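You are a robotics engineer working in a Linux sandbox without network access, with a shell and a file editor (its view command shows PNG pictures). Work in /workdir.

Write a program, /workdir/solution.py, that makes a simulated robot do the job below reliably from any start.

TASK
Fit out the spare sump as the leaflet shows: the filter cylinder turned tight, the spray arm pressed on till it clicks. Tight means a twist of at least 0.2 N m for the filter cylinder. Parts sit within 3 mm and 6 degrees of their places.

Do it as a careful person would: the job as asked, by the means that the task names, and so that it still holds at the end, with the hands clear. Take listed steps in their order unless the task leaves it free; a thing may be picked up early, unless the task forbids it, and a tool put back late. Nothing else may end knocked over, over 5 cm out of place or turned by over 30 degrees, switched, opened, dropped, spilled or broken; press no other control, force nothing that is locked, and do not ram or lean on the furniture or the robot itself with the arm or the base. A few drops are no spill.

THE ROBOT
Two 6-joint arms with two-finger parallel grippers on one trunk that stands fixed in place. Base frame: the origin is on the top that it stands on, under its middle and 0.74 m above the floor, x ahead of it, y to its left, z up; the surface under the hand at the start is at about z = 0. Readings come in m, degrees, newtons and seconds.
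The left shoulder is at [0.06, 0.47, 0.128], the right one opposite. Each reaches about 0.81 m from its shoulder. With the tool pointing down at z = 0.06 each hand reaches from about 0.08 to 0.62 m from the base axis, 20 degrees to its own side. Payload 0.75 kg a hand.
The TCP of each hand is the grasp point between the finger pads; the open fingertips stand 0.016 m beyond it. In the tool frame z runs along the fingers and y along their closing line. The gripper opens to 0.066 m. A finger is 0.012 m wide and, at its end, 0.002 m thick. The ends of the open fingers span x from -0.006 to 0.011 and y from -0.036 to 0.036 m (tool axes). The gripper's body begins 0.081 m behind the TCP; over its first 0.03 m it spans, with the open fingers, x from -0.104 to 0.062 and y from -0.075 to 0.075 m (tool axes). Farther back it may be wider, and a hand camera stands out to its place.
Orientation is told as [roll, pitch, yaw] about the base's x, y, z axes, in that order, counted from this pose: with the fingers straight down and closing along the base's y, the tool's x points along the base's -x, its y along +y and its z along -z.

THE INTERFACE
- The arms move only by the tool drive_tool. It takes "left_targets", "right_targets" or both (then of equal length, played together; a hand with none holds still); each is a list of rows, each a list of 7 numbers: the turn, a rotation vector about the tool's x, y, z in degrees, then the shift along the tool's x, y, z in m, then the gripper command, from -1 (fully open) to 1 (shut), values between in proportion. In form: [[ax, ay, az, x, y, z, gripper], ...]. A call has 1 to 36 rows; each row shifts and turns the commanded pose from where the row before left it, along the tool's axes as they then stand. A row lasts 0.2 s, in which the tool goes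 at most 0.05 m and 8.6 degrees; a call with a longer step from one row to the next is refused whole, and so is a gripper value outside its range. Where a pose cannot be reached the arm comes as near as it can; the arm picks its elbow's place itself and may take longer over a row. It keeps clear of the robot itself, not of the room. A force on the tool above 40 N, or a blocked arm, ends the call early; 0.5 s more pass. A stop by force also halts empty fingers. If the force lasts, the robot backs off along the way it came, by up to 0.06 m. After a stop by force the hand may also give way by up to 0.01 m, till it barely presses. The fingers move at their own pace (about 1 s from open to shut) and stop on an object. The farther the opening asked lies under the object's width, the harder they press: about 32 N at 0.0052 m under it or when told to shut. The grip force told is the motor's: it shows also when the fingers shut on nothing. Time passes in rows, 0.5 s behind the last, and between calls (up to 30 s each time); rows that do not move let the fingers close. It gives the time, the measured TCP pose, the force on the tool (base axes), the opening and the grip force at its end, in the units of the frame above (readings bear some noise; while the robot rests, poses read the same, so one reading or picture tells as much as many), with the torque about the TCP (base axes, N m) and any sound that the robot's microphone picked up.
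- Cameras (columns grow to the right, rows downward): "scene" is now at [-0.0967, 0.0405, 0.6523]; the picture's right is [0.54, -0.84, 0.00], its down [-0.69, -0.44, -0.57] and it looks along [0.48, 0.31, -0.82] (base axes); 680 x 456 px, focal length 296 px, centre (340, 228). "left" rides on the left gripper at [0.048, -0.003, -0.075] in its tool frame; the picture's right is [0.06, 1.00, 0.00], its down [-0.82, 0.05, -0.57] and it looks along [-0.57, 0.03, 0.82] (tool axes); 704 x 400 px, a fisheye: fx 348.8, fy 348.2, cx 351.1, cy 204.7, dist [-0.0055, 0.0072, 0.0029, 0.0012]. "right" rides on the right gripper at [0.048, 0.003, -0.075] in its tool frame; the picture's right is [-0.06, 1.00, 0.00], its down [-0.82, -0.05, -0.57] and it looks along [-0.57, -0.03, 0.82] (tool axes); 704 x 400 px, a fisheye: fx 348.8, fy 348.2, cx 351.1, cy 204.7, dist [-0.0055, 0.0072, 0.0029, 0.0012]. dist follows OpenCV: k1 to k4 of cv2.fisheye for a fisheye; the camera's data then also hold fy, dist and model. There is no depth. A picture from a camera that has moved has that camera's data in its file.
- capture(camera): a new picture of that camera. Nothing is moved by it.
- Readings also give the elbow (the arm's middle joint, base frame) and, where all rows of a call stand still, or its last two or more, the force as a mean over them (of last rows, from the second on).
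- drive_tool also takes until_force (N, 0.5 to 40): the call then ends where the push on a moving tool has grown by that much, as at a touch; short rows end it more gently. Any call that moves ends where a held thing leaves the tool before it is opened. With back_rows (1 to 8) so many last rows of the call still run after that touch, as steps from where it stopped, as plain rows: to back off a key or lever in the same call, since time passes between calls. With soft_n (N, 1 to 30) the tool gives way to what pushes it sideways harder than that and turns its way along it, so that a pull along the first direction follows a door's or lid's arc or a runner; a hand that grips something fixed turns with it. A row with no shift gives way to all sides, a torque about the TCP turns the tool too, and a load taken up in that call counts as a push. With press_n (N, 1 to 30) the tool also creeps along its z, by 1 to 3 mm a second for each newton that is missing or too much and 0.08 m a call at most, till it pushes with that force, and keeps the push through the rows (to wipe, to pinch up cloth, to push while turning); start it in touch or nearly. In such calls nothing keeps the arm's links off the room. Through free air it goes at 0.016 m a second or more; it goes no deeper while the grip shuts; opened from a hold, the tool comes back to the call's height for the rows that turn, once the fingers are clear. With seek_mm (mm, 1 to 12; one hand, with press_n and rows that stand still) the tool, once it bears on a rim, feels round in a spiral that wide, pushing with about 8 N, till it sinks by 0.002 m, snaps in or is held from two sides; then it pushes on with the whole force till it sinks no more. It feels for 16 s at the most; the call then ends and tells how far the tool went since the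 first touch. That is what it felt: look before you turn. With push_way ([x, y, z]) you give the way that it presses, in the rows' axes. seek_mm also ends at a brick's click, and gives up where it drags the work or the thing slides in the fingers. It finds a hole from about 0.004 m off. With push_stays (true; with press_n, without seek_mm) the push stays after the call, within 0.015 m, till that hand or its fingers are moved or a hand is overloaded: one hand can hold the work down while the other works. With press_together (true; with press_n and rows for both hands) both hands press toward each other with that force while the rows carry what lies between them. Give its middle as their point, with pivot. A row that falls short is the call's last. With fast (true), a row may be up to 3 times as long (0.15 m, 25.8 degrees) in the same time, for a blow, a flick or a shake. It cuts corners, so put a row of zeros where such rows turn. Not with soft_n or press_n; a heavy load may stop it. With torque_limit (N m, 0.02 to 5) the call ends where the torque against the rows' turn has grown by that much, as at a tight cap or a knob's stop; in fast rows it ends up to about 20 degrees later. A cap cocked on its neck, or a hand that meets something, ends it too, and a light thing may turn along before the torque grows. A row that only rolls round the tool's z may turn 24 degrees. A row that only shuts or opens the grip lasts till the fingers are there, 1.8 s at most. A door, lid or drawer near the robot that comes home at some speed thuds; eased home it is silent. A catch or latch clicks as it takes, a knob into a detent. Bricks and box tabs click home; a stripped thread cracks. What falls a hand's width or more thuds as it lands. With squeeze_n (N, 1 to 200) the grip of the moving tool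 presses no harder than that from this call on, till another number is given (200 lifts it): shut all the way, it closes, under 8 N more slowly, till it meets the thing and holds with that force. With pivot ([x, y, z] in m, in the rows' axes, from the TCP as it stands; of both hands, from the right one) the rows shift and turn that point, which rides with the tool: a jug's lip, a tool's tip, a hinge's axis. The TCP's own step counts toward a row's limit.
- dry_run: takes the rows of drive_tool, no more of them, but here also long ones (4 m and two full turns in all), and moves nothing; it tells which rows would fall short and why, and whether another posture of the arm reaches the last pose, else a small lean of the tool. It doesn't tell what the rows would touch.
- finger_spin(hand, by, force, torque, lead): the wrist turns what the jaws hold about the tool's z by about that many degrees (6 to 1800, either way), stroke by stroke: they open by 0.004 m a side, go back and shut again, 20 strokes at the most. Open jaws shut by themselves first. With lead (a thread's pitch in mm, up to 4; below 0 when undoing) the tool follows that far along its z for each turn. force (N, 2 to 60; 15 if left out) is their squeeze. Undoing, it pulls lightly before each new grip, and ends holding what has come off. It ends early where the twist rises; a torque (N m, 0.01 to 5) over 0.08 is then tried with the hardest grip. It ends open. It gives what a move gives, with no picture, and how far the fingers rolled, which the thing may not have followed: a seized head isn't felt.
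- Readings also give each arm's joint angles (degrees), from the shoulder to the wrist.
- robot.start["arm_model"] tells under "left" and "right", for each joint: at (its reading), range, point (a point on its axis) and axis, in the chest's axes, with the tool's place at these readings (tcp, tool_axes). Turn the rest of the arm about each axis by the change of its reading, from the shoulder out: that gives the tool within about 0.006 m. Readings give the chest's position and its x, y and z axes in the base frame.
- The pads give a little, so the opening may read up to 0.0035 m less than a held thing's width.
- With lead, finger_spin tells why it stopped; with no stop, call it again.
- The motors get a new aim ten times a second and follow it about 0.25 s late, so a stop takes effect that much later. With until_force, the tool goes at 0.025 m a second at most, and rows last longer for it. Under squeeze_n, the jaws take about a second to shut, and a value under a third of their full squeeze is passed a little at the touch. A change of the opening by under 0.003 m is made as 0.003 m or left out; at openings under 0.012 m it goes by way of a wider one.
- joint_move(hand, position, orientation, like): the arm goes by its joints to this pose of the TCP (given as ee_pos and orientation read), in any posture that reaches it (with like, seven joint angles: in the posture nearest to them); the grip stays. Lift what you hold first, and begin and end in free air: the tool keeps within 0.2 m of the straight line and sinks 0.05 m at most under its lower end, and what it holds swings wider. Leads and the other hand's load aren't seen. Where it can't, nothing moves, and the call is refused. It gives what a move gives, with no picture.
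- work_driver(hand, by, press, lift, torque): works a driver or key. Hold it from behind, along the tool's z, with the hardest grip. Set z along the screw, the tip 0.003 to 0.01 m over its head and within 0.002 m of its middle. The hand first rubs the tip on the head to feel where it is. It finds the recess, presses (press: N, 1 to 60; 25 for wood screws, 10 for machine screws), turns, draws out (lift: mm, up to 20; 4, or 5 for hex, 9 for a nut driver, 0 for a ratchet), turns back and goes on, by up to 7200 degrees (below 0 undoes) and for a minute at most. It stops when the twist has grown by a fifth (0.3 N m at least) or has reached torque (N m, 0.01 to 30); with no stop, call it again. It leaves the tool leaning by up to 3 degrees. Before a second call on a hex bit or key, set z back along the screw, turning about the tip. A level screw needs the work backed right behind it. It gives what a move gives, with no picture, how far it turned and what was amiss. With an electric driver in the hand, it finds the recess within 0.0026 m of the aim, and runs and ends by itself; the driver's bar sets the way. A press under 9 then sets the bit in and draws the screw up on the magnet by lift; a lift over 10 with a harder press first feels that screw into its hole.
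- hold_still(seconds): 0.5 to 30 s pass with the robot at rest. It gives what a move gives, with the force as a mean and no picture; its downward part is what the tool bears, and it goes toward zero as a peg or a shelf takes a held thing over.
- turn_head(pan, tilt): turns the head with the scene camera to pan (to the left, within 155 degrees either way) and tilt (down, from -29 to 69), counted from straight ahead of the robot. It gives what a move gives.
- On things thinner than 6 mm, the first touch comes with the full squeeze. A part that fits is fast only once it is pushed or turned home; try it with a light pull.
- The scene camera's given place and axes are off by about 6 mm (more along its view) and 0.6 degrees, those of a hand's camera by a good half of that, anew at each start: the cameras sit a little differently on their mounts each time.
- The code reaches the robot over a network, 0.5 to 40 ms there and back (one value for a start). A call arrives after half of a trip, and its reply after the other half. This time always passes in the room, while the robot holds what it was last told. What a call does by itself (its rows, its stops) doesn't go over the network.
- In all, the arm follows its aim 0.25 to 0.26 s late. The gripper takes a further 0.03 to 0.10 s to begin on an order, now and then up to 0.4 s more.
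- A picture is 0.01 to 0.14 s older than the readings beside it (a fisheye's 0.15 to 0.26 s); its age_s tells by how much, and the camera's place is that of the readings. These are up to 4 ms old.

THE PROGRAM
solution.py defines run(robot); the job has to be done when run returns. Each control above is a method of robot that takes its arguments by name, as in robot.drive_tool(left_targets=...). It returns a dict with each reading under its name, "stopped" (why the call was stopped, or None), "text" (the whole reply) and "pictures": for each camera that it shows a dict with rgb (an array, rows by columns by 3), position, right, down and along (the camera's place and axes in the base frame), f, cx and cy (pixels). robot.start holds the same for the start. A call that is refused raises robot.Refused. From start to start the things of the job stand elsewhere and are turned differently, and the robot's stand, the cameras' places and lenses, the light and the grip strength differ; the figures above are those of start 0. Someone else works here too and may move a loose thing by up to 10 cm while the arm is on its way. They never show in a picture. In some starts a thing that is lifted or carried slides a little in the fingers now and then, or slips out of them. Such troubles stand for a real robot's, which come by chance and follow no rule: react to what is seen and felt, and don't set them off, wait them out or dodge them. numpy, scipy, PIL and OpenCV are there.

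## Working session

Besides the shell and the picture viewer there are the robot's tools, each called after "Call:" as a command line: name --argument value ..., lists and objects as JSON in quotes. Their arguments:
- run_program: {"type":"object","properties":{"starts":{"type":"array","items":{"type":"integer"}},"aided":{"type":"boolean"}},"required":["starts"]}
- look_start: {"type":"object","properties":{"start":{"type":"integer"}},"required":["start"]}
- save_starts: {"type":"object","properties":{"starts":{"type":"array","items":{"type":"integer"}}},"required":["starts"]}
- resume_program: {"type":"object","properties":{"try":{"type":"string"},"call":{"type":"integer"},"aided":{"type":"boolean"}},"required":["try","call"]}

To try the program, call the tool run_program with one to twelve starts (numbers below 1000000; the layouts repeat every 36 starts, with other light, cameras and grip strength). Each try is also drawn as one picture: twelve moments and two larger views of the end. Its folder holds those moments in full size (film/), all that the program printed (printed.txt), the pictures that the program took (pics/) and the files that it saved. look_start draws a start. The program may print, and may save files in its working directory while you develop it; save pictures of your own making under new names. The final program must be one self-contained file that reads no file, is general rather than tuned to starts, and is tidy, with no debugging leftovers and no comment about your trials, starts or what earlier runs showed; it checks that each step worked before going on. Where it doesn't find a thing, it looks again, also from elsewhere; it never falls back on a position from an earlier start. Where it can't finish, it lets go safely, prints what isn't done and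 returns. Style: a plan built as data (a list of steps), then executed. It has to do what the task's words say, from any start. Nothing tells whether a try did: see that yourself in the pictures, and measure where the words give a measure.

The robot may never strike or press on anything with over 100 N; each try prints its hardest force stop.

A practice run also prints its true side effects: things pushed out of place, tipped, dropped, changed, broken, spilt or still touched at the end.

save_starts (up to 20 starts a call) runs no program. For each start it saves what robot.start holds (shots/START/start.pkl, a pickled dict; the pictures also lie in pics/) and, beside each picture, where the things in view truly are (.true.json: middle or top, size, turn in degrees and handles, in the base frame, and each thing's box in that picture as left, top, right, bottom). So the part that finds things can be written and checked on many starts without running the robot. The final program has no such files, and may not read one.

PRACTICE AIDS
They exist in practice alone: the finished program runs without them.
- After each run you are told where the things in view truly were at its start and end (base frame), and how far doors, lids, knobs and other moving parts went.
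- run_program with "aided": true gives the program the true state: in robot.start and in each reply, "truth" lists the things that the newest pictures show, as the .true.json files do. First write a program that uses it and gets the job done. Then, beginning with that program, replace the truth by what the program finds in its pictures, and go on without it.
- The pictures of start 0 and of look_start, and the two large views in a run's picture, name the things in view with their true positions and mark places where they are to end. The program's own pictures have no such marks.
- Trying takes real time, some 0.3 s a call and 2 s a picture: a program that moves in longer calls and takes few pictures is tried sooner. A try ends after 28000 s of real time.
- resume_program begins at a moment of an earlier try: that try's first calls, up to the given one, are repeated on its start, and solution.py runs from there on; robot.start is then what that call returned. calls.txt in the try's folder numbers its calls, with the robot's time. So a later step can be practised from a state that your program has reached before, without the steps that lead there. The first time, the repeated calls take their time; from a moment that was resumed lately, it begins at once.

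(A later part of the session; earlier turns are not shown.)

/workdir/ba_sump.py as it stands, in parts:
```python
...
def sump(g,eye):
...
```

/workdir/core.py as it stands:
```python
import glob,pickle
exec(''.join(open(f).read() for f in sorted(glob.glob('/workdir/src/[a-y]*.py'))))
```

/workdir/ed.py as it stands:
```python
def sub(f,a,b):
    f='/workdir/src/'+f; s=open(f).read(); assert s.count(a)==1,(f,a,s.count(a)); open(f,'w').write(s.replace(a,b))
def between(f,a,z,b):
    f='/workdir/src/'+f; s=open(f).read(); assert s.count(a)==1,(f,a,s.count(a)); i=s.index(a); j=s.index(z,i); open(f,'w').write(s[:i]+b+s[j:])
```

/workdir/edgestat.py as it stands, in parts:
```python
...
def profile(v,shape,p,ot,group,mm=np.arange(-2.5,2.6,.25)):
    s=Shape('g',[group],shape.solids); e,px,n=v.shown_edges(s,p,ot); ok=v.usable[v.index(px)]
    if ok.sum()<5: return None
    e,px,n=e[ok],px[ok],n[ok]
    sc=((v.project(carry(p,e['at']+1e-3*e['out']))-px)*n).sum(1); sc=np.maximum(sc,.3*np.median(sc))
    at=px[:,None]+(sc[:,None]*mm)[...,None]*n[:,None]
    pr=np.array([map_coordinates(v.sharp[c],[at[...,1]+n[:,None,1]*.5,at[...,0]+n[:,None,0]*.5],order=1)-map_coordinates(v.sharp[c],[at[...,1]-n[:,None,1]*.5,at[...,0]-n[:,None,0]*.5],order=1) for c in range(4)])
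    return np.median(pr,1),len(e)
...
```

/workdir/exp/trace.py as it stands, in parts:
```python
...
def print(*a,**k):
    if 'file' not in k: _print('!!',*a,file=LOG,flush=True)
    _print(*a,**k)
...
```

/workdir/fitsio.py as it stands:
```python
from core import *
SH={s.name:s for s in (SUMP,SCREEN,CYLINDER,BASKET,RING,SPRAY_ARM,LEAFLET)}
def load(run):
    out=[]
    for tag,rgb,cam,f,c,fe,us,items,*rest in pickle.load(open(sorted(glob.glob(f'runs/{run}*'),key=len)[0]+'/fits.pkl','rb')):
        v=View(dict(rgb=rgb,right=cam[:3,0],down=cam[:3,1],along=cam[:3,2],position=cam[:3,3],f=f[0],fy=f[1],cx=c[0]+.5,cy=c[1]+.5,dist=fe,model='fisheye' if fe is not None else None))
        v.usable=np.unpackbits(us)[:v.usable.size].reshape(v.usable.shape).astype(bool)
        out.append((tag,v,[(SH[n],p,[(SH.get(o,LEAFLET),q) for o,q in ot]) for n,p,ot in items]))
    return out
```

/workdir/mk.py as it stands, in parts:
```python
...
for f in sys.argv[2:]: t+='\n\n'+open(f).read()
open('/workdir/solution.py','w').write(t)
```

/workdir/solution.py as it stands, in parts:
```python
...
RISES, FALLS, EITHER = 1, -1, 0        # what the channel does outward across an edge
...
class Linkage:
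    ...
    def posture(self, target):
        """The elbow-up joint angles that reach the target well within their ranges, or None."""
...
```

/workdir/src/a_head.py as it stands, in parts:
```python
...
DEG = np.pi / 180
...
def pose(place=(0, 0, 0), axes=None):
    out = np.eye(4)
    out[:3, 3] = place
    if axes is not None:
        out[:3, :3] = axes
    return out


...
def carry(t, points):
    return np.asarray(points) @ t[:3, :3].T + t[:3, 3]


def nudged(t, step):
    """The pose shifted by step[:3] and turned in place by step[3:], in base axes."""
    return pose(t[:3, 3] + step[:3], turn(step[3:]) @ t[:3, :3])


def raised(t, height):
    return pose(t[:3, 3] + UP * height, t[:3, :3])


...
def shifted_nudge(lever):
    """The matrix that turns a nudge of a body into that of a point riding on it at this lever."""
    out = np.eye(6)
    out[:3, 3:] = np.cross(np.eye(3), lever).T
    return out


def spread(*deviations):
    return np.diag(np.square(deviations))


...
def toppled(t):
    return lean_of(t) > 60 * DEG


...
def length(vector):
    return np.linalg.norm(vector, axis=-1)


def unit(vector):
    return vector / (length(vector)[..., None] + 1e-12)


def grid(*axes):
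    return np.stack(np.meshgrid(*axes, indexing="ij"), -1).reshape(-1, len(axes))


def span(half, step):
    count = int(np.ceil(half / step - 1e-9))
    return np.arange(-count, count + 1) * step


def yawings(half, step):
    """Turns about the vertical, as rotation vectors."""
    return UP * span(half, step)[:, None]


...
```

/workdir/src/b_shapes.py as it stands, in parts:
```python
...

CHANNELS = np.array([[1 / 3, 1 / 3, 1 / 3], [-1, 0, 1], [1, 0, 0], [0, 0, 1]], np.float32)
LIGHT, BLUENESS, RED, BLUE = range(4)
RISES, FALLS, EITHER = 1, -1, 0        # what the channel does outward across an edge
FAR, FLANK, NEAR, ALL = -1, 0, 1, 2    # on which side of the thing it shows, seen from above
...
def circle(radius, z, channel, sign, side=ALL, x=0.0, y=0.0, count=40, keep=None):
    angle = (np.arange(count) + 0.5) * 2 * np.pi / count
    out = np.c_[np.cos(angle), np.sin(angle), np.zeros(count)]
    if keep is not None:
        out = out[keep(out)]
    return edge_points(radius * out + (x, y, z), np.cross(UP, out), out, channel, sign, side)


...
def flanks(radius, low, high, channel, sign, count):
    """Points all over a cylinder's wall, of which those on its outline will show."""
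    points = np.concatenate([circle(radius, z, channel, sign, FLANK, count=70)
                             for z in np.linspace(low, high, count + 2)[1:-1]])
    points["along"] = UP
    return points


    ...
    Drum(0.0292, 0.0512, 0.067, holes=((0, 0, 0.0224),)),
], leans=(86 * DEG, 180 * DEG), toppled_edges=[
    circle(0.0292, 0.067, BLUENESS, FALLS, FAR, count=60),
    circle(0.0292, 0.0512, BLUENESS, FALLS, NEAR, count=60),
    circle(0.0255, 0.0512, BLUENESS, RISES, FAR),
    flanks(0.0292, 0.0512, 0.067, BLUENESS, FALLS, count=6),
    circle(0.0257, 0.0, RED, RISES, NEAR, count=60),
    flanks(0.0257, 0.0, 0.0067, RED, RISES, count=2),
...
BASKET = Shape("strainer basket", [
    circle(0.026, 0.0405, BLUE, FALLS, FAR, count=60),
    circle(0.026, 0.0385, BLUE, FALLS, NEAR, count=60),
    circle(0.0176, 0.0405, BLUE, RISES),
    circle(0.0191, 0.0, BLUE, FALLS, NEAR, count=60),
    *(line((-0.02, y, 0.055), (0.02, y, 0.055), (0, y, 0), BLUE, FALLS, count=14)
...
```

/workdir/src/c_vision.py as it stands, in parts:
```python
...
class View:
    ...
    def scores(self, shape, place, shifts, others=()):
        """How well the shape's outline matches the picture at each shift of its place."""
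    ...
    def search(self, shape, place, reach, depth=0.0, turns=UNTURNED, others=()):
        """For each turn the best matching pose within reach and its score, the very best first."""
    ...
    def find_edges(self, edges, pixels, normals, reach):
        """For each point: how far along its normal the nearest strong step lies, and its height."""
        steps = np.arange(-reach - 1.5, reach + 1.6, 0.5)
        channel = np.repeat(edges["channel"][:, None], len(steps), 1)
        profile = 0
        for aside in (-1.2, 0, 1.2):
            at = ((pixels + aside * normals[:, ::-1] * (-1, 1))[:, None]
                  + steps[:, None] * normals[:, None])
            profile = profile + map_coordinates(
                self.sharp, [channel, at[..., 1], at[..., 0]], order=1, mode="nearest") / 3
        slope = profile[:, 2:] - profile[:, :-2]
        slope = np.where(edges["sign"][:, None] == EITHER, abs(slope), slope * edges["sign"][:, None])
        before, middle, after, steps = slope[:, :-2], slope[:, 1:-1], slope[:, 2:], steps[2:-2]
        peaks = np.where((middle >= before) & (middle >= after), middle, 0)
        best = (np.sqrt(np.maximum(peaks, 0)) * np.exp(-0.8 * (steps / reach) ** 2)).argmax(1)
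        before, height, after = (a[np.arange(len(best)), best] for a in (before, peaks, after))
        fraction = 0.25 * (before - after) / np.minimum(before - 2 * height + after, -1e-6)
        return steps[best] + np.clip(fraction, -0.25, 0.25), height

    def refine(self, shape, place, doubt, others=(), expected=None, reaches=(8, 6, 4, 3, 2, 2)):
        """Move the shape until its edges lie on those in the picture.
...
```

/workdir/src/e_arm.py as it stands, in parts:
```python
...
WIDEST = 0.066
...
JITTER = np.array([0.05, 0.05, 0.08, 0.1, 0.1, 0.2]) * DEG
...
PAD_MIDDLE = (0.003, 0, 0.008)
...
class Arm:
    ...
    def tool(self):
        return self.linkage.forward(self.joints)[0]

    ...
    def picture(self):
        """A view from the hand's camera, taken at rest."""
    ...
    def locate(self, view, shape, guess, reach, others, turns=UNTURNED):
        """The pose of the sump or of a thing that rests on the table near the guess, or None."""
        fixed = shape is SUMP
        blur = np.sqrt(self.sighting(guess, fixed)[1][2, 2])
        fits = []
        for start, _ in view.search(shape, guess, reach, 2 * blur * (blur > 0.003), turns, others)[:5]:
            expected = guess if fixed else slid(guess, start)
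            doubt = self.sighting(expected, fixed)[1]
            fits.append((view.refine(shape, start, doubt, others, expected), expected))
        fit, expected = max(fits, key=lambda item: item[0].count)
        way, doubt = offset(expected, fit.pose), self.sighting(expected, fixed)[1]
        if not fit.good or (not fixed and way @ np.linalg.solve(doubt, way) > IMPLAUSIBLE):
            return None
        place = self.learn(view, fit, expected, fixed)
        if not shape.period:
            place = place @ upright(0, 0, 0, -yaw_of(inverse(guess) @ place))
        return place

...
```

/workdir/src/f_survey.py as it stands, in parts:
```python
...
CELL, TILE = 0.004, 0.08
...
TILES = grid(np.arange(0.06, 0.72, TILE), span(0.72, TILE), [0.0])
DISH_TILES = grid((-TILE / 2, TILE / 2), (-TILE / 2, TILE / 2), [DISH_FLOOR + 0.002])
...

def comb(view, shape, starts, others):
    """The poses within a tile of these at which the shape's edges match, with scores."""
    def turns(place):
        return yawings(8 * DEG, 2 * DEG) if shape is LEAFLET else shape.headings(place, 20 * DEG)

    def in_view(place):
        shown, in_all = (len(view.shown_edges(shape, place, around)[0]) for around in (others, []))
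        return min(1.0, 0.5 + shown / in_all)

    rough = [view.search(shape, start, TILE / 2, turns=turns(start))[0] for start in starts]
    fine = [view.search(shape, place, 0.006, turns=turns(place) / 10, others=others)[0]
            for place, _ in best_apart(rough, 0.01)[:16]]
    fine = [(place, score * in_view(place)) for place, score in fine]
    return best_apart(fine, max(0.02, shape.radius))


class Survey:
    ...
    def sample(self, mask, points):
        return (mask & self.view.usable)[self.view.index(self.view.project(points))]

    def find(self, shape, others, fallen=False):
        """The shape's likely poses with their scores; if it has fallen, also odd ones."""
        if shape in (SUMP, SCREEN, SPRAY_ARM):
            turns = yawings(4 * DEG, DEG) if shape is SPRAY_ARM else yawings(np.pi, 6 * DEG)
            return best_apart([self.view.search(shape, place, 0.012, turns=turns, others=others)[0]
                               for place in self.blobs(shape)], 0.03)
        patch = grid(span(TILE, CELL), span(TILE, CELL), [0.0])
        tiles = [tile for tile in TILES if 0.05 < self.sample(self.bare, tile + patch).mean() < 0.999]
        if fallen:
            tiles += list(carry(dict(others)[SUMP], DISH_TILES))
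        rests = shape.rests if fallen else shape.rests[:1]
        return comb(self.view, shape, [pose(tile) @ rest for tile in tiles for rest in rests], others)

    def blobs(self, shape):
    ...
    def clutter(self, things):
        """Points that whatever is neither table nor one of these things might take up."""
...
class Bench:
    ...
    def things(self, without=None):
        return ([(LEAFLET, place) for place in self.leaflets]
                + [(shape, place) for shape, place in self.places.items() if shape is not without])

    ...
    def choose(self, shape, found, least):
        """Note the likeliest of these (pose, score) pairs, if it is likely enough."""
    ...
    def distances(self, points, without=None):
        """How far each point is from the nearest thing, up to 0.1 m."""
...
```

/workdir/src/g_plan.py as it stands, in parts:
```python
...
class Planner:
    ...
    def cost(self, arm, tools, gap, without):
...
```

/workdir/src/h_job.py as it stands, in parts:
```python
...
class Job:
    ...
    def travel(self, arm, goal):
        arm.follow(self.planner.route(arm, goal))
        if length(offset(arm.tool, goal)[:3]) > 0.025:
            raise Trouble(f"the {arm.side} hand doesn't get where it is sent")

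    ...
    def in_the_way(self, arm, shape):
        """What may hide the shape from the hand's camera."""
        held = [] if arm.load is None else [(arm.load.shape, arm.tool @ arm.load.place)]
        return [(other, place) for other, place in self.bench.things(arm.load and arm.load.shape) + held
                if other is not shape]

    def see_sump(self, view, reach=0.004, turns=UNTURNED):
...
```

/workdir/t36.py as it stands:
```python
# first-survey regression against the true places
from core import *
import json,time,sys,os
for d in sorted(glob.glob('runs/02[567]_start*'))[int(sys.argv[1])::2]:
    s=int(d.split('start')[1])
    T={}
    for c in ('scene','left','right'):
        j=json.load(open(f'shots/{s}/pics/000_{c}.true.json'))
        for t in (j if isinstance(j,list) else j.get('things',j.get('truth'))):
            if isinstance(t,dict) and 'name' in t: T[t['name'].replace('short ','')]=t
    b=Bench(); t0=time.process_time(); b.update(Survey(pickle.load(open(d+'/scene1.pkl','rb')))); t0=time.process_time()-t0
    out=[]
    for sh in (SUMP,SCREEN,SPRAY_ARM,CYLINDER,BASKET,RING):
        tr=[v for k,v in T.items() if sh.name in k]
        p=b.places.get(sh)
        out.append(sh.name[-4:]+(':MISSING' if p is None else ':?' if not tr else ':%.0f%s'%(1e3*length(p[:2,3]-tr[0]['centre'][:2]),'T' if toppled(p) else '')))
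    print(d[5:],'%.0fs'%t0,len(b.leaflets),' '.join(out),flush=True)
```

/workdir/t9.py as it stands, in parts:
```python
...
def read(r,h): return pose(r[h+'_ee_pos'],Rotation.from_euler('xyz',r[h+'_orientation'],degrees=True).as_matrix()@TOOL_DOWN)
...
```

View /workdir/v/a.png

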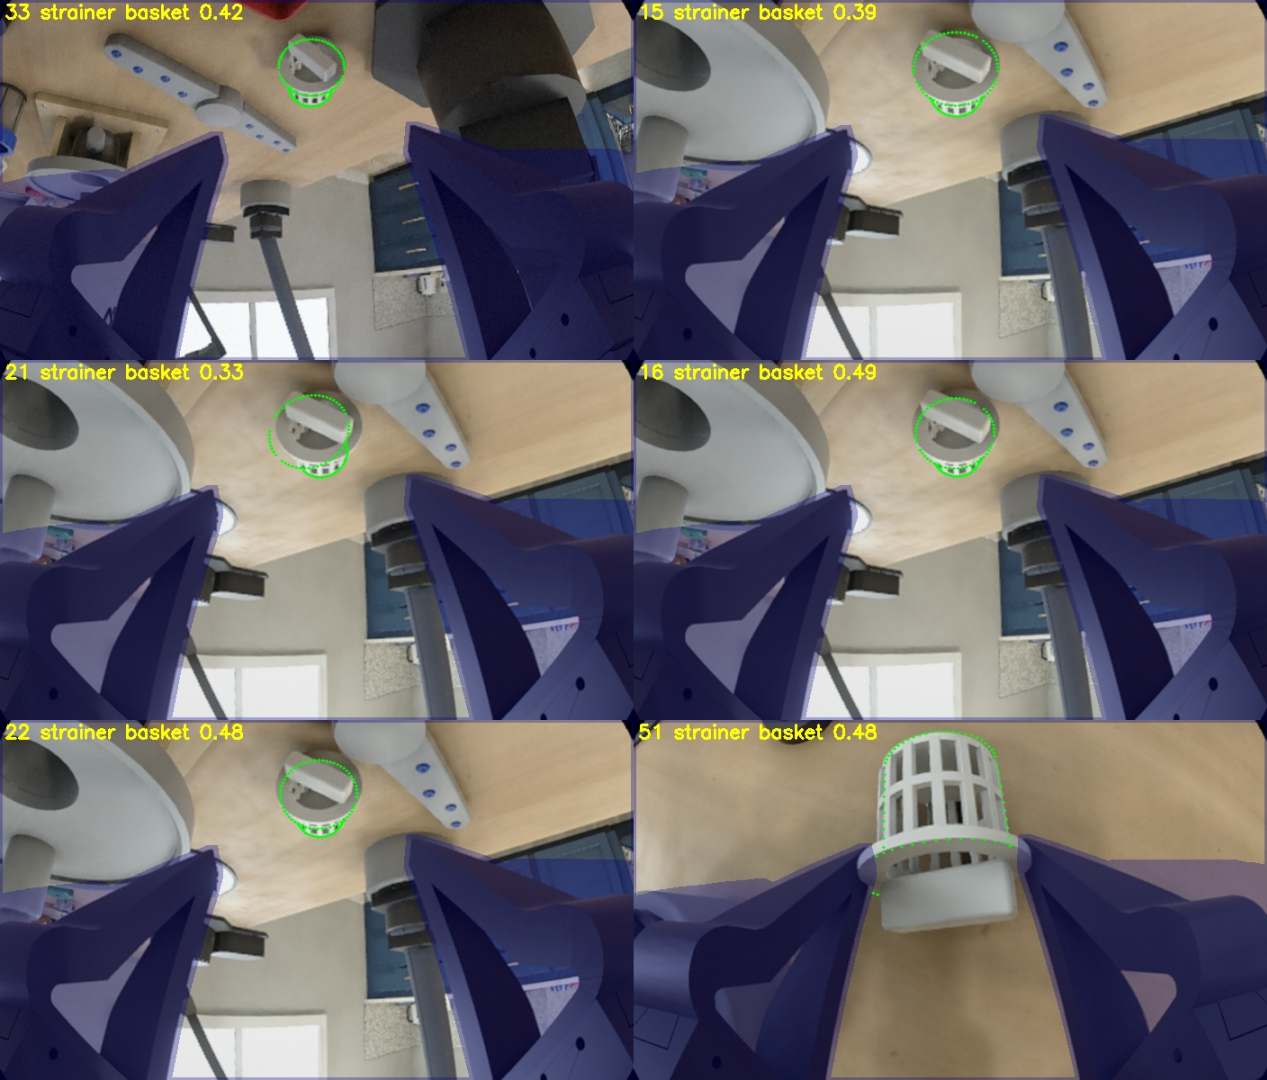

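```bash
cd /workdir && cat > t44.py <<'E'
from fitsio import *
import copy
def variant(ch,r0=.0191):
    s=copy.copy(BASKET); s.toppled_edges=np.concatenate([circle(0.026, 0.0405, ch[0], FALLS, FAR, count=60),circle(0.026, 0.0385, ch[1], FALLS, NEAR, count=60),circle(r0, 0.0, ch[2], FALLS, NEAR, count=60),flanks(r0, 0.0, 0.0385, ch[3], FALLS, count=12)]); return s
V=[variant([BLUE]*4),variant([BLUENESS]*4),variant([BLUENESS]*4,.0196),variant([BLUENESS,BLUENESS,BLUE,BLUE])]
doubt=spread(.01,.01,.003,DEG,DEG,.3)
for run in ('030_start1','029_start8','029_start5','029_start1','029_start20','030_start5','030_start8','029_start11'):
    out=[]
    for i,(tag,v,items) in enumerate(load(run)):
        sh,p,o=items[0]
        if sh is BASKET and toppled(p) and len(out)<9:
            r=[]
            for s in V:
                f=max((v.refine(s,st,doubt,o) for st,_ in v.search(s,p,.01,0,yawings(10*DEG,10*DEG),o)),key=lambda f:f.count); r.append('%d'%(100*f.support))
            out.append(f'{i}:'+'/'.join(r))
    print(run,' '.join(out),flush=True)
E
export OMP_NUM_THREADS=1 OPENBLAS_NUM_THREADS=1; timeout 550 python3 t44.py
```

```text
030_start1 33:45/67/70/62 34:62/69/70/62 35:48/65/65/61 36:44/28/27/40
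029_start8 12:81/54/62/63 13:70/59/62/63 14:76/58/58/62 15:47/67/69/65 16:50/37/67/38 17:67/59/56/51 18:69/60/59/53 19:65/60/58/49 20:69/62/64/66
029_start5 7:95/81/83/82 8:92/82/85/83 9:94/100/100/100 10:67/54/54/54 16:76/30/59/59 17:69/28/30/53 18:64/34/26/58 19:77/28/28/75 20:71/45/55/70
029_start1 12:70/40/41/45 13:70/41/43/47 14:62/44/47/33 15:60/47/55/45
029_start20 7:88/62/57/71 8:95/61/60/72 9:96/69/69/71 10:80/65/65/65 17:80/49/47/58 18:69/59/59/51 19:71/60/57/53 20:58/45/57/47 21:78/52/57/66
030_start5 49:86/50/49/52 50:92/61/62/61 51:94/39/40/56 52:98/46/46/43 53:100/52/52/52
030_start8 47:74/51/57/56 48:76/65/53/52 49:72/62/53/53 50:66/61/60/59 51:57/63/63/54
029_start11 7:41/23/22/30 8:65/33/15/33 9:41/33/34/32 10:51/51/51/48 11:58/17/16/47 12:72/32/32/43 13:52/19/18/46 14:43/26/28/33 15:44/17/17/25
```

```bash
cd /workdir && sed -i 's/^V=.*/import core\ncore.CHANNELS=np.r_[CHANNELS,np.float32([[-.4,0,1],[-.6,0,1]])]\nV=[variant([BLUE]*4),variant([4]*4),variant([5]*4),variant([5]*4,.0196)]/' t44.py && export OMP_NUM_THREADS=1 OPENBLAS_NUM_THREADS=1; timeout 550 python3 t44.py
```

```text
030_start1 33:45/68/72/68 34:62/65/72/73 35:48/51/51/47 36:44/36/31/28
029_start8 12:81/79/81/77 13:70/70/75/69 14:76/79/71/67 15:47/48/48/50 16:50/48/50/50 17:67/71/69/66 18:69/65/69/64 19:65/64/64/67 20:69/75/74/74
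029_start5 7:95/88/86/92 8:92/88/88/91 9:94/100/100/100 10:67/67/75/75 16:76/66/66/79 17:69/68/65/64 18:64/64/64/64 19:77/77/72/65 20:71/66/65/67
029_start1 12:70/69/75/76 13:70/65/66/64 14:62/59/58/63 15:60/60/69/60
029_start20 7:88/87/86/91 8:95/93/93/92 9:96/96/93/93 10:80/78/80/80 17:80/75/69/73 18:69/72/74/78 19:71/76/76/71 20:58/58/54/58 21:78/77/70/69
030_start5 49:86/85/82/77 50:92/93/91/90 51:94/95/95/95 52:98/98/98/92 53:100/100/100/100
030_start8 47:74/75/75/76 48:76/76/75/73 49:72/74/67/66 50:66/69/71/64 51:57/45/53/62
029_start11 7:41/37/33/31 8:65/65/59/58 9:41/42/44/46 10:51/50/51/50 11:58/56/50/45 12:72/56/61/67 13:52/48/45/43 14:43/40/37/35 15:44/36/28/28
```

```bash
cd /workdir && python3 - <<'E'
from ed import *
sub('b_shapes.py','''CHANNELS = np.array([[1 / 3, 1 / 3, 1 / 3], [-1, 0, 1], [1, 0, 0], [0, 0, 1]], np.float32)
LIGHT, BLUENESS, RED, BLUE = range(4)
''','''CHANNELS = np.array([[1 / 3, 1 / 3, 1 / 3], [-1, 0, 1], [-0.6, 0, 1], [1, 0, 0], [0, 0, 1]])
LIGHT, BLUENESS, PALLOR, RED, BLUE = range(5)
''')
sub('b_shapes.py','''toppled_edges=[
    circle(0.026, 0.0405, BLUE, FALLS, FAR, count=60),
    circle(0.026, 0.0385, BLUE, FALLS, NEAR, count=60),
    circle(0.0191, 0.0, BLUE, FALLS, NEAR, count=60),
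    flanks(0.0191, 0.0, 0.0385, BLUE, FALLS, count=12),
''','''toppled_edges=[
    circle(0.026, 0.0405, PALLOR, FALLS, FAR, count=60),
    circle(0.026, 0.0385, PALLOR, FALLS, NEAR, count=60),
    circle(0.0191, 0.0, PALLOR, FALLS, NEAR, count=60),
    flanks(0.0191, 0.0, 0.0385, PALLOR, FALLS, count=12),
''')
E
awk 'length>100{print FILENAME":"FNR": "$0}' src/*.py
```

```text
src/a_head.py:143:     return grid(*(np.linspace(low, high, int(np.ceil((high - low) / step)) + 1) for low, high in sides))
src/c_vision.py:106:         axes = np.array([unit(np.cross(across, sight)), across, unit(sight)]) if depth else np.eye(3)
src/c_vision.py:126:         slope = np.where(edges["sign"][:, None] == EITHER, abs(slope), slope * edges["sign"][:, None])
src/e_arm.py:141:         """Go down the vertical of this pose to the floor; True if the hand bears on something first.
src/e_arm.py:164:         self.heading = np.where(abs(self.joints - before) > JITTER, np.sign(self.joints - before), 0)
src/e_arm.py:245:         for start, _ in view.search(shape, guess, reach, 2 * blur * (blur > 0.003), turns, others)[:5]:
src/e_arm.py:262:         to_base = shifted_nudge(expected[:3, 3] - carry(tool, PAD_MIDDLE)) @ np.kron(np.eye(2), tool[:3, :3])
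src/f_survey.py:39:         red, green, blue = np.moveaxis(np.log(cv2.GaussianBlur(self.view.rgb, (0, 0), 0.8) + 4), 2, 0)
src/f_survey.py:56:         tiles = [tile for tile in TILES if 0.05 < self.sample(self.bare, tile + patch).mean() < 0.999]
src/f_survey.py:60:         return comb(self.view, shape, [pose(tile) @ rest for tile in tiles for rest in rests], others)
src/f_survey.py:148:         nearest = np.minimum(self.clutter.query(points - self.shift, distance_upper_bound=0.1)[0], 0.1)
src/f_survey.py:159:         clear = np.minimum(self.distances(points, without), points[:, 2] + 0.025 * may_go_low) - radii
src/g_plan.py:219:             return arm.linkage.posture(nudged(tool, np.r_[step[:2], max(0, height - tool[2, 3]), 0, 0, 0]))
src/h_job.py:61:             self.travel(arm, min(tools, key=lambda tool: self.planner.cost(arm, [tool], WIDEST, None)))
src/h_job.py:78:         return [(other, place) for other, place in self.bench.things(arm.load and arm.load.shape) + held
src/h_job.py:93:         arm = self.fitter = min(self.arms, key=lambda arm: length(arm.linkage.shoulder - sump[:3, 3]))
src/h_job.py:201:             arm.load.place = nudged(arm.load.place, slide * (0.3 if length(slide[:3]) < 0.0015 else 1.0))
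```

```bash
cd /workdir && python3 - <<'E'
from ed import *
sub('a_head.py','''    return grid(*(np.linspace(low, high, int(np.ceil((high - low) / step)) + 1) for low, high in sides))
''','''    return grid(*(np.linspace(low, high, int(np.ceil((high - low) / step)) + 1)
                  for low, high in sides))
''')
sub('c_vision.py','''        axes = np.array([unit(np.cross(across, sight)), across, unit(sight)]) if depth else np.eye(3)
        shifts = grid(span(reach, stride), span(reach, stride), span(depth, 0.006)) @ axes
''','''        ways = unit(np.array([np.cross(across, sight), across, sight])) if depth else np.eye(3)
        shifts = grid(span(reach, stride), span(reach, stride), span(depth, 0.006)) @ ways
''')
sub('c_vision.py','''        slope = profile[:, 2:] - profile[:, :-2]
        slope = np.where(edges["sign"][:, None] == EITHER, abs(slope), slope * edges["sign"][:, None])
''','''        slope, sign = profile[:, 2:] - profile[:, :-2], edges["sign"][:, None]
        slope = np.where(sign == EITHER, abs(slope), slope * sign)
''')
sub('e_arm.py','Go down the vertical of this pose to the floor; True if the hand bears on something first.','Go down this pose\'s vertical to the floor; True if the hand bears on something first.')
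sub('e_arm.py','''        self.heading = np.where(abs(self.joints - before) > JITTER, np.sign(self.joints - before), 0)
''','''        moved = self.joints - before
        self.heading = np.sign(moved) * (abs(moved) > JITTER)
''')
sub('e_arm.py','''        fits = []
        for start, _ in view.search(shape, guess, reach, 2 * blur * (blur > 0.003), turns, others)[:5]:
''','''        depth, fits = 2 * blur * (blur > 0.003), []
        for start, _ in view.search(shape, guess, reach, depth, turns, others)[:5]:
''')
sub('e_arm.py','''        to_base = shifted_nudge(expected[:3, 3] - carry(tool, PAD_MIDDLE)) @ np.kron(np.eye(2), tool[:3, :3])
''','''        lever = expected[:3, 3] - carry(tool, PAD_MIDDLE)
        to_base = shifted_nudge(lever) @ np.kron(np.eye(2), tool[:3, :3])
''')
sub('f_survey.py','''        red, green, blue = np.moveaxis(np.log(cv2.GaussianBlur(self.view.rgb, (0, 0), 0.8) + 4), 2, 0)
''','''        red, green, blue = cv2.split(np.log(cv2.GaussianBlur(self.view.rgb, (0, 0), 0.8) + 4))
''')
sub('f_survey.py','''        tiles = [tile for tile in TILES if 0.05 < self.sample(self.bare, tile + patch).mean() < 0.999]
''','''        bareness = np.array([self.sample(self.bare, tile + patch).mean() for tile in TILES])
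        tiles = list(TILES[(bareness > 0.05) & (bareness < 0.999)])
''')
sub('f_survey.py','''        rests = shape.rests if fallen else shape.rests[:1]
        return comb(self.view, shape, [pose(tile) @ rest for tile in tiles for rest in rests], others)
''','''        return comb(self.view, shape, tiles, shape.rests if fallen else shape.rests[:1], others)
''')
sub('f_survey.py','''def comb(view, shape, starts, others):
    """The poses within a tile of these at which the shape's edges match, with scores."""
''','''def comb(view, shape, tiles, rests, others):
    """The poses on these tiles at which the shape's edges match, with their scores."""
''')
sub('f_survey.py','''    rough = [view.search(shape, start, TILE / 2, turns=turns(start))[0] for start in starts]
''','''    rough = [view.search(shape, pose(tile) @ rest, TILE / 2, turns=turns(rest))[0]
             for tile in tiles for rest in rests]
''')
sub('f_survey.py','''        nearest = np.minimum(self.clutter.query(points - self.shift, distance_upper_bound=0.1)[0], 0.1)
''','''        nearest = self.clutter.query(points - self.shift, distance_upper_bound=0.1)[0].clip(max=0.1)
''')
sub('f_survey.py','''        clear = np.minimum(self.distances(points, without), points[:, 2] + 0.025 * may_go_low) - radii
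''','''        over_table = points[:, 2] + 0.025 * may_go_low
        clear = np.minimum(self.distances(points, without), over_table) - radii
''')
sub('g_plan.py','''            return arm.linkage.posture(nudged(tool, np.r_[step[:2], max(0, height - tool[2, 3]), 0, 0, 0]))
''','''            return arm.linkage.posture(pose(step) @ raised(tool, max(0, height - tool[2, 3])))
''')
sub('h_job.py','''            self.travel(arm, min(tools, key=lambda tool: self.planner.cost(arm, [tool], WIDEST, None)))
            tiles = point + DISH_TILES * (1, 1, 0)
            starts = [pose(tile) @ rest for tile in tiles for rest in shape.rests]
            self.bench.choose(shape, comb(arm.picture(), shape, starts, self.bench.things()), 0.6)
''','''            costs = [self.planner.cost(arm, [tool], WIDEST, None) for tool in tools]
            self.travel(arm, tools[np.argmin(costs)])
            tiles = point + DISH_TILES * (1, 1, 0)
            found = comb(arm.picture(), shape, tiles, shape.rests, self.bench.things())
            self.bench.choose(shape, found, 0.6)
''')
sub('h_job.py','''        held = [] if arm.load is None else [(arm.load.shape, arm.tool @ arm.load.place)]
        return [(other, place) for other, place in self.bench.things(arm.load and arm.load.shape) + held
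                if other is not shape]
''','''        things = self.bench.things(arm.load and arm.load.shape)
        if arm.load is not None:
            things.append((arm.load.shape, arm.tool @ arm.load.place))
        return [(other, place) for other, place in things if other is not shape]
''')
sub('h_job.py','''        arm = self.fitter = min(self.arms, key=lambda arm: length(arm.linkage.shoulder - sump[:3, 3]))
        arm.sump = sump
''','''        arm = min(self.arms, key=lambda arm: length(arm.linkage.shoulder - sump[:3, 3]))
        self.fitter, arm.sump = arm, sump
''')
sub('h_job.py','''            arm.load.place = nudged(arm.load.place, slide * (0.3 if length(slide[:3]) < 0.0015 else 1.0))
''','''            share = 0.3 if length(slide[:3]) < 0.0015 else 1.0
            arm.load.place = nudged(arm.load.place, slide * share)
''')
E
awk 'length>100{print FILENAME":"FNR": "$0}' src/*.py
cat > unused.py <<'E'
import ast,re,collections
s=open('/workdir/solution.py').read(); t=ast.parse(s)
c=collections.Counter(re.findall(r'[A-Za-z_]\w*',re.sub(r'""".*?"""|#.*?\n','\n',s,flags=re.S)))
D=set()
for n in ast.walk(t):
    if isinstance(n,(ast.FunctionDef,ast.ClassDef)): D.add(n.name)
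    elif isinstance(n,ast.Name) and isinstance(n.ctx,ast.Store): D.add(n.id)
    elif isinstance(n,ast.Attribute) and isinstance(n.ctx,ast.Store): D.add(n.attr)
    elif isinstance(n,ast.alias): D.add(n.asname or n.name)
    elif isinstance(n,ast.arg): D.add(n.arg)
print('used once:',sorted(d for d in D if c[d]<2))
import builtins
print('undefined:',sorted({n.id for n in ast.walk(t) if isinstance(n,ast.Name)}-D-set(dir(builtins))-{n.name for n in ast.walk(t) if isinstance(n,ast.ExceptHandler)}))
E
python3 mk.py && python3 unused.py && python3 mk.py z exp/trace.py && export OMP_NUM_THREADS=1 OPENBLAS_NUM_THREADS=1 && sed -i "s/runs\/02\[567\]_start\*/runs\/030_start*/" t36.py && timeout 300 python3 t36.py 0
```

```text
used once: ['__post_init__']
undefined: []
030_start1 18s 3 sump:? reen:13  arm:10 nder:4 sket:12 ring:8
030_start5 21s 2 sump:? reen:7  arm:8 nder:8 sket:6 ring:5
```

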